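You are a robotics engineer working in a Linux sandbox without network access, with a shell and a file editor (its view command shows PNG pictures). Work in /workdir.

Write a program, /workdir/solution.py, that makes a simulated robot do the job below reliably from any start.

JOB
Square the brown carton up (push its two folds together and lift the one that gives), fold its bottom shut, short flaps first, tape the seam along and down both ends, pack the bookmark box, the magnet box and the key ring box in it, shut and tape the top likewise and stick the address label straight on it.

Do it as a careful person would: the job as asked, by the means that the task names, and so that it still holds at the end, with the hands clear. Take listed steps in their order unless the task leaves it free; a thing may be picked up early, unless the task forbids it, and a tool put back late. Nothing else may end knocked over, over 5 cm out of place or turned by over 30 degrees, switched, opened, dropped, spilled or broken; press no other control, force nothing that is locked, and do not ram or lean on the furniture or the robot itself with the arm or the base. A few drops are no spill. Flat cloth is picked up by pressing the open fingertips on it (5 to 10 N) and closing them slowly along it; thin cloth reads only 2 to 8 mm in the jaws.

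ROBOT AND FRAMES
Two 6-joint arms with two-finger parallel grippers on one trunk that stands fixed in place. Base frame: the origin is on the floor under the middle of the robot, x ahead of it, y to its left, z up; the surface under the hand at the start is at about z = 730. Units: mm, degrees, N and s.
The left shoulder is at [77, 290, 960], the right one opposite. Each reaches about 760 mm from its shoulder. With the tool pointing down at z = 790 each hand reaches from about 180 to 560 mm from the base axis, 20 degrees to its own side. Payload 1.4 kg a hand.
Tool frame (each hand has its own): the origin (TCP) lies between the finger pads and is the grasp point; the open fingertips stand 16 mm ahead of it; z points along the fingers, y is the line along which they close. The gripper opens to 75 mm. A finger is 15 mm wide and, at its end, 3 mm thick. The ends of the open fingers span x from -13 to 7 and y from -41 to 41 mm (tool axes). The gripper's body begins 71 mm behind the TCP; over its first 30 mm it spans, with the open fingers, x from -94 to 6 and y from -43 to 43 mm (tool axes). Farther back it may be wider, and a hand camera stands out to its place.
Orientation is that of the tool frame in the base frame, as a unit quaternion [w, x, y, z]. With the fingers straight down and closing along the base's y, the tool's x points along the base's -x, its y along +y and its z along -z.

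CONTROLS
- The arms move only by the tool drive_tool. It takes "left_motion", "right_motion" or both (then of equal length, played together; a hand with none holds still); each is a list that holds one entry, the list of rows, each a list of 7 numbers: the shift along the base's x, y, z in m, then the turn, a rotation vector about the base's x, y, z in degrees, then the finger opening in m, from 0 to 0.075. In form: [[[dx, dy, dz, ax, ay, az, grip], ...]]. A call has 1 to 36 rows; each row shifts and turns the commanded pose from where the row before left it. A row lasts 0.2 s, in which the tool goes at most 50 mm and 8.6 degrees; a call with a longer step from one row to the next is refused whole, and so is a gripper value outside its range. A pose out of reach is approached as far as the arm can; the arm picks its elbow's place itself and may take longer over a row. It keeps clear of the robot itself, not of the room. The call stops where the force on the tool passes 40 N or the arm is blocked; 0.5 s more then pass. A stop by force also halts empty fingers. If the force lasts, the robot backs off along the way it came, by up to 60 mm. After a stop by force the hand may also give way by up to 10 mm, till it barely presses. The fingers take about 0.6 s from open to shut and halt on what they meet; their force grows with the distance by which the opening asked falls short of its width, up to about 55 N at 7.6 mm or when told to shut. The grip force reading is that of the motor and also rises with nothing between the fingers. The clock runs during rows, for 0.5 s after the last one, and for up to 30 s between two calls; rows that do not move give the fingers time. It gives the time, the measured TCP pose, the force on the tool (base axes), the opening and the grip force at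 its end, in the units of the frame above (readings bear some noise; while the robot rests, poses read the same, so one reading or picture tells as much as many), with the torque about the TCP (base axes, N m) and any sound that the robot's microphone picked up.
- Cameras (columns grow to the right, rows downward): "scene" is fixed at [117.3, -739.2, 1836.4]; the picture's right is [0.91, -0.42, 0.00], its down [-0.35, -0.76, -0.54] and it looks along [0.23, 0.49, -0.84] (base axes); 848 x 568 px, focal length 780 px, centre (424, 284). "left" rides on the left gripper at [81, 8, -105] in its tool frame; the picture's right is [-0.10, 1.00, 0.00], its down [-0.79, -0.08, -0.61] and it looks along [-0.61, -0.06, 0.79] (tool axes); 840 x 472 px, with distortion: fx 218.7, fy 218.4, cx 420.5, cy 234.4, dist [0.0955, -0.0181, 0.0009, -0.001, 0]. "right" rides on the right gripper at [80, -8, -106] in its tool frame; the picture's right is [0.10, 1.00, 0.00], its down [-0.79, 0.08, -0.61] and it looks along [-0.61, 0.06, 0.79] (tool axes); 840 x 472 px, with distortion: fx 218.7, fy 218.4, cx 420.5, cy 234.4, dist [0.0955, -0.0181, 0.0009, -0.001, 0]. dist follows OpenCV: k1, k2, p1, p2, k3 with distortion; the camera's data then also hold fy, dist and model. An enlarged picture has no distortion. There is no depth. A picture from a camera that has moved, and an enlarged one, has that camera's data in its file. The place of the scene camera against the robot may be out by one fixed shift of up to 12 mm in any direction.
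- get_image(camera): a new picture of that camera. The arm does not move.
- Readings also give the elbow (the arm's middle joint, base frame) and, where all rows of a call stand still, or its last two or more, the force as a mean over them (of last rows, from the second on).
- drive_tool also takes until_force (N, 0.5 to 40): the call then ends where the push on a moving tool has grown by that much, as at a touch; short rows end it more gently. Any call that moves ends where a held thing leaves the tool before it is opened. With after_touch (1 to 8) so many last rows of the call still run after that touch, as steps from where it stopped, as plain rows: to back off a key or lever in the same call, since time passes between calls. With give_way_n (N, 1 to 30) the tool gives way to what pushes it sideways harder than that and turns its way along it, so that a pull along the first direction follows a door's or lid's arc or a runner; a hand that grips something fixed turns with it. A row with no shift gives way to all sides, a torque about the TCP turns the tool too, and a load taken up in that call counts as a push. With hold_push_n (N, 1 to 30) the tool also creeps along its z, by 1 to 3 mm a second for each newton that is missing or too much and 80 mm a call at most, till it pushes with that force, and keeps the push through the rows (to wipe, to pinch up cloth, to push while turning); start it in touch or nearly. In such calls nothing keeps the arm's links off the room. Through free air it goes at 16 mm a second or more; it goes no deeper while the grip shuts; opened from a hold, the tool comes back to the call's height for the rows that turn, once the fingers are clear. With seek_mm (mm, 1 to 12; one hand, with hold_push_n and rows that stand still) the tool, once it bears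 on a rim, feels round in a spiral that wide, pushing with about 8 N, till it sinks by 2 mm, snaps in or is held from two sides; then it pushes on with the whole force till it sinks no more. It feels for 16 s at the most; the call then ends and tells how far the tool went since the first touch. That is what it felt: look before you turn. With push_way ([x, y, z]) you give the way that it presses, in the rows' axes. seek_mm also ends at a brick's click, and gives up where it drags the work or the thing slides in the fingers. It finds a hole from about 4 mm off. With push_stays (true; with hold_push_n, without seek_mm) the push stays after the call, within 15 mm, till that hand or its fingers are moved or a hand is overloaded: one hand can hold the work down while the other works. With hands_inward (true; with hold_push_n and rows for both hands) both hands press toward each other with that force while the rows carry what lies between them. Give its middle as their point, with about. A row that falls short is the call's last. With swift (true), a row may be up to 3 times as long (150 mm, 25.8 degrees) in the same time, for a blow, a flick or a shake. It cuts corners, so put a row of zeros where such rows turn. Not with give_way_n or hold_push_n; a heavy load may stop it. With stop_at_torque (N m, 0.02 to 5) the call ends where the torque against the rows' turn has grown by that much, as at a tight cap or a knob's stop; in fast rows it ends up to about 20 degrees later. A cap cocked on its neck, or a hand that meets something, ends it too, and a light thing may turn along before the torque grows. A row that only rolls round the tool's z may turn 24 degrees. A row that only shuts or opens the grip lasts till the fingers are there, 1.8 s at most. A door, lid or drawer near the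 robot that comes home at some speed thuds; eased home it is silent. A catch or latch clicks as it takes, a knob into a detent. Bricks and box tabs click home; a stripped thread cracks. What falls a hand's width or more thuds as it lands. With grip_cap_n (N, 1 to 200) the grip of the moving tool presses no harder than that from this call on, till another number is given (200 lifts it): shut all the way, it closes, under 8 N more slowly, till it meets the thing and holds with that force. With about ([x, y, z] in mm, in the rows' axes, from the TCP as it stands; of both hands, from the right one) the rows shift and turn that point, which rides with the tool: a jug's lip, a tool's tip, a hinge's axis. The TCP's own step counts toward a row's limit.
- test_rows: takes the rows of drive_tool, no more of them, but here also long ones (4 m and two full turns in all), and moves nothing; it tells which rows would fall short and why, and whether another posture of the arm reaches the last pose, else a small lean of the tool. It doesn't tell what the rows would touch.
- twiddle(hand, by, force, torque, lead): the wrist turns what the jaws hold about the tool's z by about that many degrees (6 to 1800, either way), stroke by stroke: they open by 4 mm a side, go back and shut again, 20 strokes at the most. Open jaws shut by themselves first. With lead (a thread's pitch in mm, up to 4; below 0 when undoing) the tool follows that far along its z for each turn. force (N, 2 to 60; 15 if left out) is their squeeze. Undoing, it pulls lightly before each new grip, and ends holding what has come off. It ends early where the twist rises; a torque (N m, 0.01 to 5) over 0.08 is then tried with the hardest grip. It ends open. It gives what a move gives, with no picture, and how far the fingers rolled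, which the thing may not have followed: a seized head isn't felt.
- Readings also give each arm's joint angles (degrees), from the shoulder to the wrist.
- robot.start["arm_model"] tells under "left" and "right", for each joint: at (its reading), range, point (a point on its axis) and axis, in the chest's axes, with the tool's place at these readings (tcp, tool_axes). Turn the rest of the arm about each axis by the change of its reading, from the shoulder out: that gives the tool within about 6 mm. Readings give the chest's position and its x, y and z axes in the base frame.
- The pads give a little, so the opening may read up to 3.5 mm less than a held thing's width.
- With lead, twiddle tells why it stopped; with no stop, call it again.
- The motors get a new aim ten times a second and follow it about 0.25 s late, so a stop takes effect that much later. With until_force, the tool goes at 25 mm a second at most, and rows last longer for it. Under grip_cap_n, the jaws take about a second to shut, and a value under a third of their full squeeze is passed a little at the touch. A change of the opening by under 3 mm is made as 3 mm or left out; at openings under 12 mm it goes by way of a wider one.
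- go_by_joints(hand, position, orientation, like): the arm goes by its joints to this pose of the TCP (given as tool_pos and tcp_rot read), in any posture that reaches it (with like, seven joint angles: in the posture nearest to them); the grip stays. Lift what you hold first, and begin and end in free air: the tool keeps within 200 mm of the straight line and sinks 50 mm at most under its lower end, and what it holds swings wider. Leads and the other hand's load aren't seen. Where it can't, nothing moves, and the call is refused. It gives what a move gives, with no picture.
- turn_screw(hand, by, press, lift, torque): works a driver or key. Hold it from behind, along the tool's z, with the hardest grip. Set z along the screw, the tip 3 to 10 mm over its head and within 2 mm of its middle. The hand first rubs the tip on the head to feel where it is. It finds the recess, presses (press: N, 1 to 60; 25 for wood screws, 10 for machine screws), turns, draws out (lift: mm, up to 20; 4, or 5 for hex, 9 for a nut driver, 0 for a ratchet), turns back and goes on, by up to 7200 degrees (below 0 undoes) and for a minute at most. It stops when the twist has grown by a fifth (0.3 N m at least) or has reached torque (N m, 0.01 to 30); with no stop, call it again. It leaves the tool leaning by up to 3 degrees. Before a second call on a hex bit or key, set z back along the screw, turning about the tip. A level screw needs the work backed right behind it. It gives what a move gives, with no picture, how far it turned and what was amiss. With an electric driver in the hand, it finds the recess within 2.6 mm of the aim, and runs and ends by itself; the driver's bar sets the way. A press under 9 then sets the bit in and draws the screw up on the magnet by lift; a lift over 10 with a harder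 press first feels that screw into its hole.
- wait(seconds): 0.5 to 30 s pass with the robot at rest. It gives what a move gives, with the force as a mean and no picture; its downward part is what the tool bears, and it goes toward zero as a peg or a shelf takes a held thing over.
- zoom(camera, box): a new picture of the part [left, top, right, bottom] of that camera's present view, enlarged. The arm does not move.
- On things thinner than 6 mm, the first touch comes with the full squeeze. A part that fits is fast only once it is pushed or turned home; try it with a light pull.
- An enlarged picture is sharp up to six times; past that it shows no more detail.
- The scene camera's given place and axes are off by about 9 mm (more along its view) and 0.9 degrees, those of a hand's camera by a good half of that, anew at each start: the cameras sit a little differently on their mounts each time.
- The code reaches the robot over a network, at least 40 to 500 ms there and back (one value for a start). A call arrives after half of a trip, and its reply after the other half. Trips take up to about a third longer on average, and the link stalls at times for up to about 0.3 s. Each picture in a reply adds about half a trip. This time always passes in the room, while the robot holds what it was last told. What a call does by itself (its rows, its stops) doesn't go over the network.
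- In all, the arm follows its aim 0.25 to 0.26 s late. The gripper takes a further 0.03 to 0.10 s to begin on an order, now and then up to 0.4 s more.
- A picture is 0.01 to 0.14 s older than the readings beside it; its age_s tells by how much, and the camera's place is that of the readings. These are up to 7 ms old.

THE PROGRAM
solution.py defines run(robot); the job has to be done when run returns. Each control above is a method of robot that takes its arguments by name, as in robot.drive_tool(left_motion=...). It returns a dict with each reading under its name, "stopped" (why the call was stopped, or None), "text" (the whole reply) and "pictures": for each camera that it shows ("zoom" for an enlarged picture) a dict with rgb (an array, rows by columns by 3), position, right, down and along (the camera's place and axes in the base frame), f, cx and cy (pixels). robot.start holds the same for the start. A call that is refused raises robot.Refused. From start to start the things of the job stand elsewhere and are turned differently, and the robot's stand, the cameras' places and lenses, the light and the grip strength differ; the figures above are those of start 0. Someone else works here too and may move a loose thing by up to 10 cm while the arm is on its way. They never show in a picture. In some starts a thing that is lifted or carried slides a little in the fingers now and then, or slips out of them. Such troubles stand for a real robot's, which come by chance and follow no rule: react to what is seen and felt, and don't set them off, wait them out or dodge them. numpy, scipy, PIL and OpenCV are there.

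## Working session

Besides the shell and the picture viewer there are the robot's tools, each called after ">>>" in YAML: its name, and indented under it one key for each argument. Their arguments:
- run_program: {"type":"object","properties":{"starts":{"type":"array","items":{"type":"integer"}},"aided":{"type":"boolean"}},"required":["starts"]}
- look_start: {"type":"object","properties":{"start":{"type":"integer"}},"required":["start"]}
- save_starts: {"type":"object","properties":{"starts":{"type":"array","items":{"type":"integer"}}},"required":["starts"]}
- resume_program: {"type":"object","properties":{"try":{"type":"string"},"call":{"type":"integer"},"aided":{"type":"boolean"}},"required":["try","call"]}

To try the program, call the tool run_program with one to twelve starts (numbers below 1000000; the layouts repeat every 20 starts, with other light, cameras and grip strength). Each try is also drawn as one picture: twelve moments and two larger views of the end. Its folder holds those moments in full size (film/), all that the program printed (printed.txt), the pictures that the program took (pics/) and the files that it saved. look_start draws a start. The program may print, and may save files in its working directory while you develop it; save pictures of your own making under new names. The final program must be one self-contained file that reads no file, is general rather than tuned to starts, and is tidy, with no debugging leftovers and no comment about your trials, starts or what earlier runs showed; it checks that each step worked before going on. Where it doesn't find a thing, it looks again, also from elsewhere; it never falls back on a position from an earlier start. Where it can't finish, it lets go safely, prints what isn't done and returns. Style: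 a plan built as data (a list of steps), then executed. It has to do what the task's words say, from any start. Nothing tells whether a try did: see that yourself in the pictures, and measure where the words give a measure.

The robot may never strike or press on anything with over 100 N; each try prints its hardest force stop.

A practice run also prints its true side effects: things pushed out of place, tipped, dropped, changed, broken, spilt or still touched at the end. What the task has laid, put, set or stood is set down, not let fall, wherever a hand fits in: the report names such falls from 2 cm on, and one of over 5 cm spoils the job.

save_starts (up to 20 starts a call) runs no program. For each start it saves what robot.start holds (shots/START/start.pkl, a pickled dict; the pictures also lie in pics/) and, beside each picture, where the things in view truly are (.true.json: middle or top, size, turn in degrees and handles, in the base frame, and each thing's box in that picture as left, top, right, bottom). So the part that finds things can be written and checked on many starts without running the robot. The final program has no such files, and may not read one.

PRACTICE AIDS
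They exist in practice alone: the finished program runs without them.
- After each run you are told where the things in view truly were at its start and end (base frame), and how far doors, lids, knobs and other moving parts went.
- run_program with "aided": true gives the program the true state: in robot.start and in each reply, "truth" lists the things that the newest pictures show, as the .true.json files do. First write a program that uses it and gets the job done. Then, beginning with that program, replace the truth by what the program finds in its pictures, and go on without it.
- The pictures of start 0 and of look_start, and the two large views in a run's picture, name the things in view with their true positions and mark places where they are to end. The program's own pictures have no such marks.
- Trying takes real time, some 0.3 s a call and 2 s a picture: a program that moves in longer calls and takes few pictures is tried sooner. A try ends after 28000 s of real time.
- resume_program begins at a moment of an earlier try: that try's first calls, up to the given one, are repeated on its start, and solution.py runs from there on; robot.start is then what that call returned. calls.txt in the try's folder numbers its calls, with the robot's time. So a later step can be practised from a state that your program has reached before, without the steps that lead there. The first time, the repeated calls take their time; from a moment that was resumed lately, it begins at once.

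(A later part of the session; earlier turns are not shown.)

>>> resume_program:
  try: "072_start3"
  call: 62
  aided: true

```text
start 3: the program ran to its end; ended at 389 s after 176 calls; force stops 0; side effects: none; picture: runs/079_start3/film.png
truly, at the start (base frame, mm): brown carton middle [402.0, -186.0, 732.0], turned -97.0 degrees; bookmark box middle [434.0, 128.0, 742.0], turned 64.0 degrees; brown carton inside top [358.0, -180.0, 813.0], turned -97.0 degrees; magnet box middle [391.0, -8.0, 746.0], turned 178.0 degrees; key ring box middle [268.0, 52.0, 744.0], turned 111.0 degrees; address label middle [547.0, 83.0, 805.0], turned -87.0 degrees; brown carton front bottom flap middle [312.0, -175.0, 732.0], turned to 0.0 degrees (shut 90.0, open 0.0); brown carton left bottom flap middle [319.0, -145.0, 738.0], turned to 0.0 degrees (shut 90.0, open 0.0); brown carton left wall middle [406.0, -156.0, 738.0], turned to 2.0 degrees (shut 90.0, open 0.0); brown carton back bottom flap middle [292.0, -333.0, 741.0], turned to 0.0 degrees (shut 90.0, open 0.0); brown carton back wall middle [383.0, -345.0, 741.0], turned to 178.0 degrees (shut 90.0, open 0.0); brown carton right bottom flap middle [292.0, -364.0, 735.0], turned to -0.0 degrees (shut 90.0, open 0.0); brown carton right wall middle [379.0, -375.0, 735.0], turned to 2.0 degrees (shut 90.0, open 0.0); brown carton left top flap middle [493.0, -167.0, 738.0], turned to 0.0 degrees (shut 90.0, open 0.0); brown carton front top flap middle [493.0, -197.0, 732.0], turned to 0.0 degrees (shut 90.0, open 0.0); brown carton back top flap middle [474.0, -356.0, 741.0], turned to 0.0 degrees (shut 90.0, open 0.0)
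truly, at the end (base frame, mm): brown carton middle [291.0, -77.0, 861.0], turned -88.0 degrees; bookmark box middle [466.0, 186.0, 742.0], turned 64.0 degrees; brown carton inside top [372.0, -74.0, 906.0], turned -88.0 degrees; magnet box middle [285.0, 233.0, 746.0], turned 179.0 degrees; key ring box middle [212.0, 156.0, 744.0], turned 150.0 degrees; brown carton right bottom flap middle [377.0, -152.0, 923.0], turned to 68.3 degrees (shut 90.0, open 0.0); brown carton left bottom flap middle [368.0, -3.0, 924.0], turned to 66.7 degrees (shut 90.0, open 0.0); brown carton front bottom flap middle [290.0, -77.0, 953.0], turned to -1.5 degrees (shut 90.0, open 0.0); brown carton back bottom flap middle [455.0, -78.0, 953.0], turned to -1.4 degrees (shut 90.0, open 0.0); brown carton right wall middle [377.0, -189.0, 861.0], turned to 87.1 degrees (shut 90.0, open 0.0); brown carton left wall middle [368.0, 34.0, 861.0], turned to 87.1 degrees (shut 90.0, open 0.0); brown carton back wall middle [454.0, -78.0, 861.0], turned to 92.9 degrees (shut 90.0, open 0.0); brown carton right top flap middle [376.0, -189.0, 774.0], turned to 0.0 degrees (shut 90.0, open 0.0); brown carton left top flap middle [368.0, 34.0, 774.0], turned to 0.2 degrees (shut 90.0, open 0.0); brown carton front top flap middle [291.0, -77.0, 770.0], turned to 0.5 degrees (shut 90.0, open 0.0); brown carton back top flap middle [453.0, -78.0, 770.0], turned to 1.3 degrees (shut 90.0, open 0.0)
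truly, parts that move: brown carton front bottom flap turns from 90 (shut) to 0 (open) degrees: 0 at the start, -1.5 to 0.1 on the way, -1.5 at the end; brown carton left bottom flap turns from 90 (shut) to 0 (open) degrees: 0 at the start, -0.7 to 129.5 on the way, 66.7 at the end; brown carton left wall turns from 90 (shut) to 0 (open) degrees: 2 at the start, 2 to 125.9 on the way, 87.1 at the end; brown carton back bottom flap turns from 90 (shut) to 0 (open) degrees: 0 at the start, -11.9 to 4.6 on the way, -1.4 at the end; brown carton back wall turns from 90 (shut) to 0 (open) degrees: 178 at the start, 54.1 to 178 on the way, 92.9 at the end; brown carton right bottom flap turns from 90 (shut) to 0 (open) degrees: -0 at the start, -2.2 to 132.5 on the way, 68.3 at the end; brown carton right wall turns from 90 (shut) to 0 (open) degrees: 2 at the start, 2 to 125.9 on the way, 87.1 at the end; brown carton left top flap turns from 90 (shut) to 0 (open) degrees: 0 at the start, 0 to 1.3 on the way, 0.2 at the end
About to set the boxes aside: the bookmark box has moved.
The carton is packed, taped shut and labelled.
```

```bash
cd /workdir/dev; ./G 079_start3 | cut -c1-175 | awk '/== 3 /{p=1} p' | grep -v "approach:" | tail -62
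```

```text
(no output)
```

```bash
cd /workdir/dev; cat G; awk '/== 3 /{p=1} p' ../runs/079_start3/log.txt | cut -c1-175 | grep -v "approach:" | sed -n '18,90p'
```

```text
#!/bin/bash
# G [RUN] [pattern] [n]: log of a run
d=$(ls -d /workdir/runs/${1:-}* | tail -1); grep -E "${2:-.}" $d/log.txt | tail -${3:-40} | cut -c1-${W:-175}
#87 prise:1967/m R[347,-395,731] F[0,-5,4] g0 
#88 prise:1968/m R[349,-369,816] F[0,-6,-2] g0 c[404,-193,779] w32 b:0,-2,0,5 t:0,0,0,0
#89 prise:1969/m R[347,-416,791] F[1,0,0] g0 c[406,-204,746] w9 b:0,0,0,1 t:0,0,0,0
#90 prise:1971/m L[268,-135,787] F[1,-2,0] g0 
  see carton p17 m0.89/2144 [413,-207,747] y-3 err[7,-3,2]~3 sh10 fl[0,0,0,0] 
#95 push_folds:1983/m L[412,-6,745] F[-2,1,0] g0 R[403,-392,770] F[-1,-1,1] g26 
#96 push_folds:1984/s L[415,-9,745] F[-1,0,1] g0 R[404,-391,768] F[1,-1,0] g26 
#97 push_folds:1984/s R[403,-389,767] F[0,0,-1] g26 
#98 push_folds:1985/f L[414,-11,731] F[1,1,1] g0  >> stopped in row 6 (left hand): the force on the tool changed by as much as was asked
#99 push_folds:1986/m L[413,-10,730] F[-3,6,10] g0 d[-2,4,-6] R[404,-390,757] F[0,-1,1] g26 
#100 push_folds:1988/m R[408,-370,752] F[1,-6,0] g26 c[408,-198,745] w8 b:0,0,0,1 t:0,0,0,0
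#101 push_folds:1988/m R[412,-362,784] F[1,-6,1] g27 c[411,-194,761] w20 b:0,0,0,1 t:0,0,0,0
#102 push_folds:1988/m R[414,-347,815] F[1,-10,3] g27 d[-6,16,8] c[412,-187,776] w32 b:0,0,0,1 t:0,0,0,0
#103 push_folds:1988/m R[415,-325,843] F[1,-9,6] g27 d[-6,17,7] c[412,-176,790] w45 b:0,0,0,1 t:0,0,0,0
#104 push_folds:1988/m R[415,-299,864] F[0,-8,6] g28 d[-5,13,6] c[412,-162,802] w58 b:0,0,0,1 t:0,0,0,0
#105 push_folds:1988/m R[415,-266,881] F[1,-3,4] g28 c[412,-144,811] w73 b:0,0,0,1 t:0,0,0,0
#106 push_folds:1988/m R[415,-232,889] F[0,-2,2] g27 c[412,-124,815] w88 b:0,0,0,1 t:0,0,0,0
#107 push_folds:1990/m R[414,-232,885] F[0,-2,15] g27 d[-6,-12,-16] c[412,-124,815] w89 b:0,0,0,1 t:0,0,0,0
#108 push_folds:1992/m L[417,1,734] F[0,0,0] g0 c[412,-124,814] w88 b:0,0,0,1 t:0,0,0,0
#109 push_folds:1993/m L[399,109,900] F[0,0,-1] g0 c[412,-123,814] w88 b:0,0,0,1 t:0,0,0,0
#110 push_folds:1995/m R[414,-198,882] F[2,0,12] g27 d[-5,-13,-14] c[412,-105,812] w101 b:0,0,0,1 t:0,0,0,0
#111 push_folds:1995/m R[415,-172,878] F[-1,-1,0] g26 c[412,-90,808] w111 b:0,0,0,1 t:0,0,0,0 >> stopped in row 4 (right hand): the held thing left the tool
#112 push_folds:1995/m R[415,-173,875] F[3,1,8] g27 d[-4,-10,-12] c[412,-88,808] w112 b:0,0,0,1 t:1,0,0,0
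#113 push_folds:1995/m R[412,-154,857] F[0,1,4] g26 c[411,-86,798] w126 b:0,0,0,1 t:1,0,0,-1
#114 push_folds:1995/m R[409,-189,873] F[-1,2,4] g26 c[410,-104,806] w114 b:0,0,0,1 t:1,0,0,-1
#115 push_folds:1995/m R[406,-228,884] F[-2,1,9] g27 d[3,-12,-11] c[408,-123,812] w99 b:0,0,0,1 t:1,0,0,-1
#116 push_folds:1995/m R[404,-254,884] F[-2,0,13] g27 d[4,-17,-16] c[408,-136,814] w90 b:0,0,0,1 t:1,0,0,-1
#117 push_folds:1996/m R[403,-321,870] F[-2,-1,2] g26 c[407,-170,805] w63 b:0,0,0,1 t:1,0,0,-1
#118 push_folds:1997/m L[400,109,939] F[0,-1,0] g0 R[408,-325,926] F[0,0,0] g26 c[407,-170,805] w62 b:0,0,0,1 t:1,0,0,-1
#119 view_from:1489/t L[356,-139,973] F[1,0,0] g75 
  see carton p18 m0.97/1104 [417,-172,805] y-3 err[10,-1,0]~1 sh63 fl[0,0,0,0] 
== 3 done call 182 cpu 9
== 4 stand it bottom up
#121 park:1471/t R[204,-504,1022] F[0,0,1] g75 
#122 park:1471/t R[200,-502,1023] F[0,1,-1] g75 
  see carton p19 m0.94/1440 [415,-173,805] y-3 err[8,-2,1]~2 sh64 fl[1,0,0,0] 
#126 raise_carton:2071/m L[286,-147,891] F[-1,1,0] g62 
#127 raise_carton:2072/s L[286,-148,890] F[0,2,0] g62 
#128 raise_carton:2073/m L[328,-180,874] F[0,0,0] g45 
#129 raise_carton:2074/g L[329,-182,878] F[0,0,1] g4 c[405,-160,801] w52 b:0,0,0,-12 t:0,0,0,-1
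#130 raise_carton:2075/m L[369,-139,971] F[1,0,-1] g3 c[401,-132,860] w68 b:0,0,0,-1 t:0,0,0,-1
#131 raise_carton:2076/m L[445,-53,964] F[-3,2,-2] g3 c[373,-88,871] w69 b:0,0,0,-2 t:0,0,0,-1
#132 raise_carton:2077/m L[446,-56,950] F[1,-1,7] g3 d[2,0,-3] c[372,-92,861] w68 b:0,0,0,1 t:0,0,0,-1
#133 raise_carton:2079/g L[447,-56,951] F[0,0,0] g40 
#134 raise_carton:2080/m L[447,-56,1000] F[2,-3,1] g40 
#135 view_from:1489/t R[306,-147,1086] F[1,0,1] g75 
#136 view_from:1489/t R[310,-147,1087] F[-1,-1,0] g75 
  see carton p20 m0.93/1840 [388,-94,861] y33 err[16,0,0]~3 sh71 fl[4,0,-2,1] 
== 4 done call 199 cpu 2
== 5 set it square
  see carton p22 m0.87/2272 [388,-94,861] y33 err[16,-1,0]~3 sh71 fl[2,-1,-1,2] 
#143 carry:2132/s R[426,-193,1011] F[-1,-1,-1] g75 
#144 carry:2133/m L[322,0,954] F[0,0,0] g75 R[443,-191,949] F[0,1,0] g75 
#145 carry:2134/g L[322,-2,952] F[0,0,0] g3 R[443,-189,948] F[-2,1,0] g3 c[372,-94,862] w70 b:-1,0,0,1 t:0,0,1,-1
#146 carry:2138/m L[375,33,958] F[0,-2,0] g3 R[374,-190,957] F[0,0,-2] g3 c[364,-76,870] w90 b:1,0,0,1 t:0,0,1,-1
#147 carry:2139/m L[374,34,951] F[0,-1,0] g3 R[375,-190,951] F[0,0,0] g3 c[364,-76,864] w89 b:1,0,0,1 t:0,0,1,-1
#148 carry:2141/g L[376,33,952] F[-1,2,0] g71 R[375,-191,950] F[0,0,0] g70 c[363,-76,861] w85 b:1,0,0,1 t:0,0,1,-1
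#149 carry:2142/m L[356,32,1012] F[-1,1,-1] g75 R[359,-190,1011] F[1,0,0] g75 
  see carton p24 m0.92/2224 [376,-81,861] y3 err[13,-5,0]~1 sh85 fl[-2,-2,-1,0] 
  see carton p26 m0.85/2320 [375,-82,861] y3 err[12,-6,0]~1 sh85 fl[0,-3,-1,1] 
#156 carry:2132/s L[346,32,1012] F[0,0,0] g75 R[359,-191,1012] F[-1,0,0] g75 
#157 carry:2132/s R[358,-190,1012] F[2,0,1] g75 
#158 carry:2133/m L[364,31,952] F[-1,0,0] g75 R[371,-195,949] F[-1,0,0] g75 
#159 carry:2134/g L[364,30,952] F[0,-1,0] g3 R[373,-194,950] F[0,0,-1] g3 c[364,-80,862] w84 b:0,0,0,1 t:0,0,1,-1
#160 carry:2138/m L[374,33,957] F[0,1,0] g3 R[372,-191,958] F[-1,-1,0] g3 c[368,-77,868] w90 b:1,-1,0,1 t:0,0,1,-1
#161 carry:2139/m L[374,33,952] F[1,0,2] g3 R[373,-191,951] F[-1,-1,0] g3 c[368,-77,862] w89 b:1,0,0,1 t:0,0,1,0
#162 carry:2141/g L[374,33,950] F[-1,1,-1] g70 R[372,-192,950] F[-1,1,0] g70 c[370,-79,861] w86 b:1,0,0,1 t:0,0,1,0
#163 carry:2142/m L[356,30,1011] F[1,0,-1] g75 R[356,-191,1013] F[0,0,1] g75 
  see carton p28 m0.91/2256 [378,-81,861] y2 err[9,-2,0]~1 sh86 fl[-9,0,2,1] 
== 5 done call 227 cpu 4
== 6 fold the bottom's short flaps
  see carton p30 m0.94/3168 [377,-81,861] y2 err[8,-2,0]~1 sh85 fl[0,2,-1,-1] 
#171 fold_shorts:2166/s L[383,70,1012] F[-1,1,0] g36 R[389,-233,1013] F[1,0,0] g36 
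```

```bash
cd /workdir/dev; cat c7.py c8.py c9.py; for f in t23 t24 t25 t26; do echo "## $f"; cat $f.py; done
```

```text
SIDE={'left':1,'right':-1}
def fold(b,short,peak,r=60,g=0,off=0,tilt=35,pitch=18,zc=None):
    c,Q=upright(b); half,top=(111.7,47) if short else (81.7,51)
    out={h:(Q[:,1] if short else Q[:,0])*k for h,k in SIDE.items()}
    def pt(h,phi,lift):
        n=out[h]; co,si=cs(phi); return c+n*(half-r*si+lift*co)+V(0,0,top+r*co+lift*si)+(Q[:,0]*off if short else Q[:,1]*SIDE[h]*off*min(1,max(0,phi-20)/30))
    R={h:(Q if k>0 else Rz(-12)@Q)@Ry(-pitch)@tool(-90*k,tilt) for h,k in SIDE.items()}
    at=lambda phi,lift,up=0:{h:(pt(h,phi,lift)-R[h]@TIP+[0,0,up],R[h],g) for h in H}
    travel(b,**at(0,40,45)); b.go(at(0,40),at(0,20),tag='beside')
    for a,e in((0,30),(30,60),(60,90),(90,peak)):
        b.go(*[at(f,3) for f in np.linspace(a,e,4)[1:]],v=8,tag=f'fold{e}')
    b.look(); b.go(*[at(f,5) for f in(90,70)],at(70,5,75),v=10,tag='off'); b.wait(3); b.show('rest')
def longs(b,spot,yaw,ga=76):
    c,Q=upright(b)
    def B(k,phi,back=0,g=0):
        M=Q@Ry(-k*phi); R=M@tool(-90,ga); return (c+Q@[k*81.7,86,51]+M@[0,0,58]-back*R[:,2],R,g)
    def on(k,phi,lift,u,r=55): co,si=cs(phi); return c+Q@[k*(81.7-r*si+lift*co),u,51+r*co+lift*si]
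    travel(b,right=PARK['right'],left=B(1,0,70,50)); b.go(dict(left=B(1,0,0,50))); b.go(dict(left=B(1,0)),tag='pinch')
    c0=c; y0=np.degrees(np.arctan2(Q[1,0],Q[0,0])); st=[]
    for t in np.linspace(0,1,6)[1:]: c=c0+(V(*spot,c0[2])-c0)*t; Q=Rz(y0+(yaw-y0)*t); st.append(dict(left=B(1,0)))
    b.go(*st,v=12,w=4); b.look(); b.show('moved')
    if not DRY: c2,Q2=upright(b); print(c2-c,rotvec(Q2@Q.T))
    else: b.truth['left wall']['centre']=c+Q@[0,111,0]; b.truth['right wall']['centre']=c-Q@[0,111,0]; b.note=lambda r:0; c2,Q2=c,Q
    RA=Q2@tool(0,15); pa=c2+Q2@[-35,0,47]-RA@TIP
    travel(b,right=(pa+Q@[-20,0,125],Q@tool(0,25),75)); b.go(dict(right=(pa+[0,0,35],RA)),dict(right=(pa+[0,0,-5],),v=10),tag='hold')
    b.go(*[dict(left=B(1,f)) for f in(10,20,30,42)],w=5,tag='42')
    RP=Q@Ry(-18)@tool(-90,0); A=lambda phi,lift,up=0:(on(1,phi,lift,-45,62)-RP@TIP+[0,0,up],RP,0)
    b.go(dict(right=(pa+Q@[-10,0,110],Q@tool(0,22))),dict(left=B(1,54)),dict(left=B(1,66),right=A(66,5,70)),dict(right=A(66,5,10)),dict(right=A(66,-2),v=5),tag='A on')
    b.go(dict(left=B(1,66,0,26)),lax=True,tag='open'); b.go(dict(left=B(1,66,70,26)),tag='B off')
    b.go(dict(right=A(78,0)),dict(right=(*loaded('right',*A(90,2)[:2],[0,0,-8]),0)),v=8,tag='far90')
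    c,Q=upright(b)
    travel(b,left=B(-1,0,70,50)); b.go(dict(left=B(-1,0,0,50))); b.go(dict(left=B(-1,0)),tag='pinch')
    b.go(*[dict(left=B(-1,f)) for f in(10,20,30,42)],w=5,tag='42'); b.go(*[dict(left=B(-1,f)) for f in(54,68)],w=5,tag='68'); b.look()
    b.go(*[dict(left=B(-1,f)) for f in(54,38)],w=5,tag='38')
    b.go(dict(left=B(-1,38,0,34)),lax=True,tag='open'); b.go(dict(left=B(-1,38,70,34)),tag='B off')
    c,Q=upright(b)
    RN=Q@tool(-90,40); N=lambda phi,lift,up=0,F=0:(*loaded('left',on(-1,phi,lift,72,62)+Q@[19,0,up]-RN@TIP,RN,Q@[F*cs(phi)[0],0,-F*cs(phi)[1]]),34)
    travel(b,left=N(36,20,45)); b.go(dict(left=N(36,15)))
    b.go(*[dict(left=N(f,2,0,F)) for f,F in((36,0),(48,1),(60,2.5))],v=8,tag='near60'); b.go(*[dict(left=N(f,2,0,F)) for f,F in((75,4),(90,6))],v=8,tag='near90')
    b.go(dict(left=N(90,5,0,12),right=(b.cmd['right'][0]+[0,0,10],)),v=4); shift(b,'right',[0,0,70]); b.show('held')
ROLLER=V(142,-51,0); N0=np.array([[0,1,0],[0,0,-1],[-1,0,0.]])
GP,GR=V(-38,-17,0),tool(0,18,180)
def gun(b):
    b.look('right'); t=[t for n,t in b.truth.items() if 'gun' in n]
    return {k:t[0].get(k) for k in('centre','yaw','tilt','handles')} if t else dict(centre=[439,-498,759],yaw=3)
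def take_gun(b):
    travel(b,right=(V(400,-510,900),tool(0),60)); t=gun(b); print(t); c=V(*t['centre']); Q=Rz(t['yaw']); h='right'
    G=V(-60,-17,0); at=lambda Q,up,g:{h:(c+Q@G+[0,0,up],Q@tool(0),g)}
    travel(b,**at(Q,110,60)); b.go(at(Q,0,60),tag='at handle'); b.go(at(Q,0,0),grip_cap_n=200,tag='grip')
    Q1=Rz(45); b.go(at(Q,15,0),v=8,tag='lift'); print(gun(b)); b.go(at(Q1,15,0),at(Q1,0,0),v=8,w=5,tag='turned'); b.go(at(Q1,0,60)); b.go(at(Q1,120,60))
    t=gun(b); print(t); c=V(*t['centre']); Q=Q1 if DRY else Rz(t['yaw'])
    at=lambda up,g:{h:(c+Q@GP+[0,0,up],Q@GR,g)}
    travel(b,**at(110,60)); b.go(at(0,60),tag='at handle'); b.go(at(0,0),tag='grip'); print(gun(b)); b.go(at(120,0),v=15,tag='lift'); b.zoom_at(c+[0,0,120],250); print(gun(b))
def gunpose(c,Q,u,dz,psi,w=0):
    R=Q@Rz(-90)@N0@Rz(psi); o=c+Q@[w,u,52.7+dz]; return (o+R@(GP-ROLLER),R@GR,0)
def gunframe(b):
    t=gun(b); p,R=b.pose('right'); Rg=R@GR.T
    if DRY: return p+Rg@(ROLLER-GP),Rg
    a=unit(Rg@[-94,-17,0]); m=unit(V(*t['handles'][0])-t['centre']); Rg=rv(np.degrees(np.cross(a,m)))@Rg
    return V(*t['centre'])+Rg@ROLLER,Rg
def where(b,tag,pic=True):
    b.look(); c,Q=upright(b); o,Rg=gunframe(b); print('   ',tag,'roller w,u,dz',Q.T@(o-c)-[0,0,52.7],'rot',rotvec(Q.T@Rg@(Rz(-90)@N0).T),'c',c)
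    if pic: b.zoom_at(o,200)
class Gun:
    def __init__(s,b,c,Q): s.b,s.c,s.Q=b,c+[0,0,52.7],Q; s.dp=V(0,0,0); s.dR=np.eye(3); s.off=V(0,0,0); s.offR=np.eye(3)
    def rot(s,psi): return s.Q@Rz(-90)@N0@Rz(psi)
    def read(s):
        p,R=s.b.pose('right'); R=R@GR.T; return s.Q.T@(p+R@(ROLLER-GP)-s.c)+s.off,s.offR@R
    def calib(s):
        o,Rg=gunframe(s.b); x,R=s.read(); s.off=s.off+s.Q.T@(o-s.c)-x; s.offR=Rg@R.T@s.offR; print('off',s.off,rotvec(s.offR))
    def at(s,u,dz,psi,pu=0,pz=0):
        R=s.dR@s.rot(psi); p=s.c+s.Q@(V(0,u,dz)+s.dp)+R@(GP-ROLLER)
        return dict(right=(*loaded('right',p,R@GR,s.Q@[0,pu,-pz],GR.T@(ROLLER-GP),(V(0,0,4.6),GR.T@(V(20,-10,0)-GP))),0))
    def go(s,u,dz,psi,pu=0,pz=0,free=(1,1,1),v=8,tag=None):
        s.b.go(s.at(u,dz,psi,pu,pz),v=v,w=4); x,R=s.read(); s.dp=s.dp+.7*V(*free)*(V(0,u,dz)-x)
        e=s.Q.T@rotvec(s.rot(psi)@R.T)*V(min(free),1,1); s.dR=rv(s.Q@e*.5)@s.dR
        print('#%d'%s.b.n,tag or '',(u,dz,psi),'at',x,'e',e,'dp',s.dp,'F',s.Q.T@s.b.force('right'),'L',s.Q.T@s.b.force('left'))
def gun_boxes(o,R):
    at=lambda p:o+R@(V(*p)-ROLLER)
    return [box(at((45,8,0)),R@Rz(a),[52,22,29]) for a in(0,45,90,135)]+[box(at((-80,-17,0)),R,[75,11,20]),box(at((115,-35,0)),R,[38,28,29])]
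def put_gun(b,c,yaw):
    Q=Rz(yaw); at=lambda up,g:dict(right=(V(*c,759+up)+Q@GP,Q@GR,g))
    travel(b,**at(150,0)); b.go(at(35,0),tag='above'); print(gun(b))
    b.go(at(-10,0),v=4,until_force=4,tag='down'); print(gun(b)); b.go(dict(right=(None,None,60)),lax=True); shift(b,'right',[0,0,130]); print(gun(b))
def grip(h,c,R,beta,i,side,at,off):
    k=1 if h=='left' else -1; n=V(0,k,0); d=V(np.sin(np.radians(beta)),0,-np.cos(np.radians(beta)))
    z=-n*cs(i)[0]+d*cs(i)[1]; Rt=frame(z,side*n); tip=V(7,0,16) if side<0 else V(-13,0,14)
    p=c+R@(n*(113.4+max(off,-2))+at-Rt@tip)
    return (*loaded(h,p,R@Rt,R@n*min(off,0),tip),44)
def tip_over(b,s1,y1,sq=7,az=22,v=12,groups=((1,2),(3,4),(5,6,7),(8,)),come=True):
    c,Q=upright(b); s0=c[:2]; y0=np.degrees(np.arctan2(Q[1,0],Q[0,0])); P=[]
    for t,k,up in((0,0,0),(0,.1,32),(15,.3,32),(30,.5,32),(45,.7,32),(60,.85,32),(75,1,32),(90,1,28),(90,1,5)):
        R=Rz(y0+(y1-y0)*k)@Ry(t); low=max(-(R@V(x,0,z))[2] for x in(-83.4,83.4) for z in(-131,53))
        P.append((V(*(s0+(V(*s1)-s0)*k),730+low+up),R))
    G=dict(left=(60,35,1,V(0,0,az)),right=(70,55,-1,V(0,0,az)))
    def at(i,off,up=0): return {h:grip(h,P[i][0]+[0,0,up],P[i][1],*G[h],off) for h in H}
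    if come: travel(b,**at(0,45,100)); b.go(at(0,45))
    b.go(at(0,15),tag='beside')
    b.go(at(0,-sq),v=5,tag='squeeze')
    for k in groups:
        b.go(*[at(i,-sq) for i in k],v=v,w=v*.42,tag='turn'); b.look(); c,R,_=carton(b); print('   err',c-P[k[-1]][0],rotvec(R@(P[k[-1]][1]@Ry(-90)).T))
    b.go(at(8,10),v=6,lax=True); b.go(at(8,45),at(8,60,50),tag='let go'); travel(b,left=(V(400,250,980),tool(-20,20)),right=(V(400,-380,980),tool(0,20)))
def rigid(b):
    t=b.truth['left wall']; a=unit(t['axis']); e=unit(V(*t['pivot'])-t['centre']); n=unit(np.cross(e,a)); return V(*t['centre'])+111.7*n,a,n
def upright(b):
    c,a,n=rigid(b); d=-n if n[1]<0 else n; return c,Rz(np.degrees(np.arctan2(d[1],d[0]))-90)
def carton(b):
    """tube x points from the end that is to go up"""
    c,a,n=rigid(b); x=a; y=-n; return c,np.column_stack([x,y,np.cross(x,y)]),90
## t23
def run(robot):
    b=Bot(robot); b.look(); b.show('start')
    longs(b,(410,-100),46); travel(b,right=PARK['right']); b.look(); b.show('x'); c,Q=upright(b)
    take_gun(b); travel(b,right=gunpose(c,Q,-200,30,5),tag='up'); b.go(dict(right=gunpose(c,Q,-165,-30,5)),tag='beside'); b.look()
## t24
def run(robot):
    b=Bot(robot); b.g['left']=34; b.look(); b.show('start'); c,Q=upright(b)
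    shift(b,'left',Q@[0,6,9],v=4,tag='less'); c,Q=upright(b); G=Gun(b,c,Q)
    G.calib(); G.go(-150,-42,2); G.go(-135,-42,2); G.calib(); G.go(-128,-42,2)
    for dz in(-42,-24,-6): G.go(-125,dz,2,pu=4.5,free=(1,0,1))
    G.go(-124,7,2,pu=1,free=(1,0,1)); G.go(-120,16,4,free=(1,0,1));  G.go(-108,15,8,free=(1,0,1))
    for u in(-104,-80,-55,-30,-5,15): G.go(u,11.5,10,pz=7,free=(1,1,0))
    where(b,'top')
    RN=b.pose('left')[1]; b.go(dict(left=(b.pose('left')[0]+[0,0,3],RN)),v=4,tag='L easy'); shift(b,'left',[0,0,30],tag='L up')
    RA=Q@tool(-135,48,-30); A=lambda u,w,up,F=0:(*loaded('left',c+Q@[w,u,52.7+up]-RA@TIP,RA,[0,0,-F]),0)
    b.go(dict(left=(b.cmd['left'][0]+Q@[70,20,15],)),dict(left=A(30,110,40)),tag='L aside')
    for u,ps in((40,20),(62,30),(84,40),(104,48)): G.go(u,11.5,ps,pz=7,free=(1,1,0))
    where(b,'edge')
    b.go(dict(left=A(-15,50,30)),dict(left=A(-15,50,6))); b.go(dict(left=A(-15,50,3,13)),v=5,tag='anchor'); b.look()
## t25
def run(robot):
    b=Bot(robot); b.look(); b.show('start'); c,Q=upright(b); G=Gun(b,c,Q)
    G.calib(); G.go(135,14,50,free=(1,0,0)); G.go(140,-20,50); G.go(132,-22,50); where(b,'beside',False)
    for dz in(-22,-8,-25,-42): G.go(125,dz,50,pu=-4.5,free=(1,0,1))
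    where(b,'wall',False); G.go(140,-42,50,free=(1,0,1))
    for u,dz,ps in((150,-42,35),(165,-42,20),(185,-30,20),(205,-10,20),(230,20,20),(230,60,20)): G.go(u,dz,ps)
    b.look()
    b.go(dict(right=(b.cmd['right'][0]+[0,0,40],)),dict(left=(b.cmd['left'][0]+[0,0,80],)))
    travel(b,left=(c+Q@[170,150,150],Q@tool(-110,40)))
    travel(b,right=gunpose(c,Q,-200,60,5))
    p=c+Q@[0,210,20]; travel(b,left=(p,Q@tool(-90,55),75)); b.look('left'); b.look('left',[210,40,630,280]); b.look()
## t26
def run(robot):
    b=Bot(robot); b.look(); b.show('start'); c,Q=upright(b); G=Gun(b,c,Q)
    b.sync('left'); b.go(dict(left=(b.cmd['left'][0]+[0,0,70],))); travel(b,left=(V(480,330,1000),tool(10,25)),tag='L away')
    b.look(); c,Q=upright(b); G=Gun(b,c,Q); G.calib()
    for u,dz,ps in((160,-42,45),(175,-42,35),(190,-42,25),(200,-42,20),(210,-42,15),(220,-42,10),(230,-42,10),(240,-42,10),(240,40,10)):
        G.go(u,dz,ps)
    b.look(); b.show('x')
    travel(b,right=gunpose(c,Q,-200,60,5))
    p=c+Q@[0,210,20]; travel(b,left=(p,Q@tool(-90,55),75)); b.look('left'); b.look('left',[210,40,630,280]); b.look()
```

```bash
cd /workdir/dev; cat c10.py c11.py; for f in t32 t33 t34; do echo "## $f"; cat $f.py; done
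```

```text
def side_tool(head,e,k):
    z=Rz(head)@V(cs(e)[0],0,-cs(e)[1]); return frame(z,k*(Rz(head)@V(0,1,0)))
def legged(c,R): return [box(c+R@[0,0,-39],R,[83.4,113.4,92])]
def best_tool(h,way,cands,g=0,skip=22):
    """way: (tip, frame, obstacles); the tool is frame@cand"""
    best=(-1e9,)
    for key,R0 in cands:
        m=1e9
        for p,F,obs in way:
            R=F@R0; q,k=ik(h,p-R@TIP,R); m=min(m,k)
            if k<0 or m<best[0]: m=-1e9; break
            P=hull(h,p-R@TIP,R,g,q); d=np.linalg.norm(P[:,:3]-p,axis=1); P=P[d>skip+g/2]; d=d[d>skip+g/2]
            for B in[PLATE,TABLE,*obs]:
                e=np.abs((P[:,:3]-B[0])@B[1])-B[2]; e=np.linalg.norm(np.maximum(e,0),axis=1)+np.minimum(e.max(1),0)-P[:,3]
                m=min(m,(e*np.maximum(1,90/d)).min())
        if m>best[0]: best=(m,key,R0)
    print('best',h,best[:2]); return best[2]
def yaw_of(Q): return np.degrees(np.arctan2(Q[1,0],Q[0,0]))
CANDS=[((az,t,ro),tool(az,t,ro)) for az in range(-180,180,20) for t in(10,20,30,40,50,60) for ro in range(-180,180,30)]
def steer(b,spot,yaw1):
    c0,Q0=upright(b); y0=yaw_of(Q0); s=1 if yaw1>y0 else -1
    P=[(c0+(V(*spot,c0[2])-c0)*t,Rz(y0+(yaw1-y0)*t)) for t in np.linspace(0,1,5)]
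    pt=lambda h,c,Q,off:c+Q@[SIDE[h]*(83.4+3+off),SIDE[h]*s*70,15]
    R={h:best_tool(h,[(pt(h,c,Q,0),np.eye(3),legged(c,Q)) for c,Q in P[::2]]+[(pt(h,c0,Q0,25)+[0,0,60],np.eye(3),[])],CANDS) for h in H}
    at=lambda c,Q,off,up=0:{h:(pt(h,c,Q,off)+[0,0,up]-R[h]@TIP,R[h],0) for h in H}
    travel(b,**at(*P[0],25,60)); b.go(at(*P[0],25),tag='beside'); b.go(at(*P[0],0),v=8)
    b.go(*[at(*p,0) for p in P[1:]],v=8,tag='steer'); b.go(at(*P[-1],25)); b.look(); c,Q=upright(b); print('steered',c,yaw_of(Q))
def tip(b,c=None,Q=None):
    if c is None: c,Q=upright(b)
    E=V(c[0],c[1],730)+Q@[-83.4,0,0]; I=np.eye(3)
    body=lambda th:(E+Q@Ry(-th)@[83.4,0,131],Q@Ry(-th))
    lp=lambda th,off=0:E+Q@Ry(-th)@[166.8+3+off,0,168]
    RL=best_tool('left',[(lp(t),I,legged(*body(t))) for t in(0,20,40)],CANDS)
    foot=E+Q@[-5,0,8]
    RF=best_tool('right',[(foot,I,legged(*body(20)))],CANDS)
    L=lambda th,off=0:(lp(th,off)-RL@TIP,RL,0)
    def Rr(th,back=0):
        e=np.interp(th,[40,70,85],[15,15,30]); R=side_tool(yaw_of(Q)-15,e,1); tip=E+Q@Ry(-th)@[0,0,184]+(22-back)*R[:,2]-[0,0,6]; tip[2]=max(tip[2],737)
        return (tip-R@TIP,R,0)
    travel(b,left=L(0,25),right=(foot+Q@[-40,0,60]-RF@TIP,RF,0)); b.go(dict(right=(foot+Q@[-20,0,0]-RF@TIP,)),dict(right=(foot-RF@TIP,),v=8),tag='foot')
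    def rep(t): b.look(); cc,RR,_=carton(b); print('   th',t,cc,'err',cc-body(t)[0],'tilt',np.degrees(np.arccos(abs(RR[2,0]))))
    b.go(*[dict(left=L(t)) for t in(0,5,10,15,20)],v=6,tag='20'); rep(20)
    b.go(dict(right=(foot-70*RF[:,2]+Q@[-20,0,0]-RF@TIP,)),dict(right=Rr(44,40)),dict(right=Rr(44)),tag='receive'); rep(20)
    b.go(*[dict(left=L(t)) for t in(25,30,35,40)],v=6,tag='40'); rep(44)
    b.go(dict(left=L(40,30)))
    for T in((50,55,60),(65,70,75),(80,85)):
        b.go(*[dict(right=Rr(t)) for t in T],v=8,tag='lower'); rep(T[-1])
    b.go(dict(right=Rr(85,45)),v=5,tag='out'); rep(90); shift(b,'right',[0,0,100])
def lying(b):
    c,a,n=rigid(b); x=unit([a[0],a[1],0]); return V(c[0],c[1],813.4),Rz(np.degrees(np.arctan2(x[1],x[0])))
def stand2(b,spot,yaw1,c0=None,R0=None,lift=1):
    if c0 is None: c0,R0=lying(b)
    h='left'; P=stand_path(c0,R0,90,(131,53),spot,yaw1,-30,30,20,-1); p,R=P[0][:2]
    travel(b,right=PARK['right'],left=(p-90*R[:,2]+[0,0,20],R,62)); b.go({h:(p-55*R[:,2],)},{h:(p,)},{h:(None,None,45)},tag='at flap')
    b.go({h:(None,None,0)},grip_cap_n=7,tag='pinch')
    def rep(c): b.look(); cc,a,n=rigid(b); print('   err',cc-c,'axis',a*100,b.angles())
    b.go(*[{h:(p,R,0)} for p,R,_,_ in P[1:4]],v=9,tag='raise'); rep(P[3][2])
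    for p,R,c,Rc in P[4:]:
        b.go({h:(p,R,0)},v=15,grip_cap_n=30,tag='raise'); rep(c)
    shift(b,h,[0,0,-18],v=4,tag='down'); b.go({h:(None,None,40)},lax=True); shift(b,h,[0,0,70],tag='free'); travel(b,left=PARK['left']); rep(c)
def settle(b,h,p,R,n=2,tag=None):
    for i in range(n):
        x,M=b.pose(h); e=p-x; r=rotvec(R@M.T)
        if np.linalg.norm(e)<1.5 and np.linalg.norm(r)<1: break
        b.go({h:(b.cmd[h][0]+e,rv(r*.8)@b.cmd[h][1])})
    if tag: print(tag,h,'err',b.pose(h)[0]-p,rotvec(b.pose(h)[1]@R.T))
WIDTH={'bookmark box':42,'magnet box':55,'key ring box':52}
def thing(b,n):
    t=b.truth[n]; return V(*t['centre']),t['yaw']
def relay(b,n,spot):
    c,yaw=thing(b,n); h='left'; d=c-BASE[h]; az=np.degrees(np.arctan2(d[1],d[0])); yaw=az+(yaw-az+90)%180-90
    p=V(c[0],c[1],752)
    for t in(0,5,10,15,20,25):
        G=rv(Rz(az)@V(0,-t,0)*0)@tool(yaw,t)
        if ik(h,p+[0,0,70],G)[1]>3: break
    travel(b,right=PARK['right'],left=(p+[0,0,70],G,75)); b.go({h:(p+[0,0,35],)}); settle(b,h,p+[0,0,35],G); shift(b,h,[0,0,-35],v=10); settle(b,h,p,G,tag='L at')
    b.go({h:(None,None,0)},grip_cap_n=14,tag='grip'); q=V(*spot,752); G2=Rz(-yaw)@G
    shift(b,h,[0,0,55],v=12); travel(b,left=(q+[0,0,55],G2)); b.go({h:(q+[0,0,12],)}); settle(b,h,q+[0,0,12],G2); shift(b,h,[0,0,-11],v=4,tag='down')
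    b.go({h:(None,None,75)},lax=True); shift(b,h,[0,0,70]); travel(b,left=PARK['left']); b.look(); print(n,thing(b,n))
def pack(b,n,C,Q,k,u,w):
    """k: side of the carton that the tip leans to"""
    c,yaw=thing(b,n); h='right'; yaw=(yaw+90)%180-90; G=tool(yaw,15); ut=27*k
    p=V(c[0],c[1],752)+Rz(yaw)@[(ut-u)*k,0,0]
    travel(b,right=(p+[0,0,230],G,75)); b.go({h:(p+[0,0,35],)}); settle(b,h,p+[0,0,35],G); shift(b,h,[0,0,-35],v=10); settle(b,h,p,G,tag='R at')
    b.go({h:(None,None,0)},grip_cap_n=14,tag='grip'); b.go({h:(p+[0,0,205],)},v=20)
    G2=Q@tool(90*k,15); at=lambda w,z,du=0:V(*C[:2],z)+Q@[w,ut+du,0]
    travel(b,right=(at(w*.6,957),G2)); settle(b,h,at(w*.6,957),G2,tag='over'); b.look('right'); b.look()
    b.go({h:(at(w*.6,860)+b.cmd[h][0]-b.pose(h)[0],)},v=15,tag='in'); b.go({h:(at(w,795)+b.cmd[h][0]-b.pose(h)[0],)},v=10,tag='in'); settle(b,h,at(w,795),G2); b.look('right')
    shift(b,h,[0,0,-34],v=6,tag='down'); b.go({h:(None,None,WIDTH[n]+12)},lax=True); shift(b,h,[0,0,40],v=12); b.go({h:(at(w*.6,860),)},{h:(at(w*.6,945),)},v=15,tag='out'); b.look('right'); print(n,b.truth[n])
## t32
def run(robot):
    b=Bot(robot); b.look(); b.show('start'); h='left'
    c=V(695,114,805); Y=Rz(-4); P=c+Y@[-57,0,0]
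    R=tool(-50,50); travel(b,right=PARK['right'],left=(P+[-70,130,20],R,75)); b.look('left'); b.look('left',[260,20,580,260]); b.zoom_at(c,200)
    R=side_tool(-4,15,1); at=lambda d,up=0:P+Y@[d,0,up]-R@V(-3,0,16)
    travel(b,left=(at(-50),R,26)); settle(b,h,at(-50),R); b.look('left',[260,80,580,300])
    shift(b,h,Y@[70,0,0],v=10); settle(b,h,at(20),R); b.look('left',[260,80,580,300]); b.zoom_at(P,160)
    b.go({h:(None,None,0)},grip_cap_n=200,tag='pinch'); b.look('left',[260,80,580,300])
    for d in((-20,0,5),(-40,0,10),(-40,0,10),(-40,0,20)):
        shift(b,h,Y@d,v=8,tag='pull'); b.look('left',[160,0,680,300]); b.zoom_at(b.pose(h)[0]+[40,0,0],220); print(b.truth.get('address label'))
## t33
def run(robot):
    b=Bot(robot); b.g['left']=0; b.look(); b.show('start'); h='left'; C=V(409,-98,913.7); Q=Rz(43)
    R=side_tool(43-90,20,1); at=lambda u,up:C+Q@[38,u,up]-R@V(-3,0,16)
    def see(): b.zoom_at(C+Q@[38,0,10],220); print('   ',b.truth.get('address label'),Q.T@(V(*b.truth['address label']['centre'])-C))
    shift(b,h,[0,0,150]); travel(b,left=(at(28,85),R)); settle(b,h,at(28,85),R); see()
    for u,up in((28,55),(34,30),(37,8)):
        b.go({h:(at(u,up)+b.cmd[h][0]-b.pose(h)[0],)},v=6); settle(b,h,at(u,up),R,1); see()
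    RR=Q@tool(30,25,-60); A=lambda u,up,F=0,w=38:dict(right=(*loaded('right',C+Q@[w,u,up]-RR@TIP,RR,[0,0,-F]),0))
    travel(b,**A(-40,60)); b.go(A(-40,12)); b.go(A(-40,0,7),v=4,tag='press'); b.go(A(-15,0,7),v=5,tag='press'); b.look('left',[160,0,680,300])
    b.go({h:(None,None,14)},lax=True); b.look('left',[160,0,680,300]); shift(b,h,Q@[0,45,0],v=5,tag='out'); b.look('left',[160,0,680,300]); shift(b,h,Q@[0,70,40])
    b.go(A(55,0,7),v=8,tag='wipe'); shift(b,'right',[0,0,60]); travel(b,right=PARK['right']); see()
## t34
def run(robot):
    b=Bot(robot); rng=np.random.default_rng(1); obs=[box([500,0,760],np.eye(3),[400,700,32]),box([600,80,770],np.eye(3),[150,130,40]),leaflet(600)]
    travel(b,left=(V(200,520,1020),tool(55,20),75),right=(*PARK['right'],75)); b.look()
    for x in(170,400):
        for y in(70,200,330): b.look('scene',[x,y,x+300,y+201])
    D=[]
    for h in H:
        k=SIDE[h]; n=0; home=b.cmd[h]
        while n<30:
            p=V(rng.uniform(280,540),k*rng.uniform(-130,330),rng.uniform(810,960)); d=p-BASE[h]; az=np.degrees(np.arctan2(d[1],d[0]))
            R=tool(az+rng.uniform(-70,70),rng.uniform(0,65),rng.uniform(-130,130))
            if slack(h,p,R,75,obs)<8 or (R@V(-.61,0,.79))[2]>-.3: continue
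            q0=ik(h,*b.cmd[h])[0]; q1=ik(h,p,R)[0]
            if min(slack(h,*fk(h,q0+(q1-q0)*t),75,obs) for t in np.linspace(.1,1,10))<8: continue
            travel(b,**{h:(p,R)}); r=robot.get_image(camera=h); n+=1
            D.append(dict(h=h,q0=q0,cmd=q1,r={k:v for k,v in b.r.items() if k!='pictures'},r2={k:v for k,v in r.items() if k!='pictures'}))
        b.go({h:(V(*b.cmd[h][0][:2],max(b.cmd[h][0][2],b.cmd[h][0][2])),)}); travel(b,**{h:(V(330,k*250,980),tool(0,25))}); travel(b,**{h:home})
    pickle.dump(D,open('cal.pkl','wb'))
```

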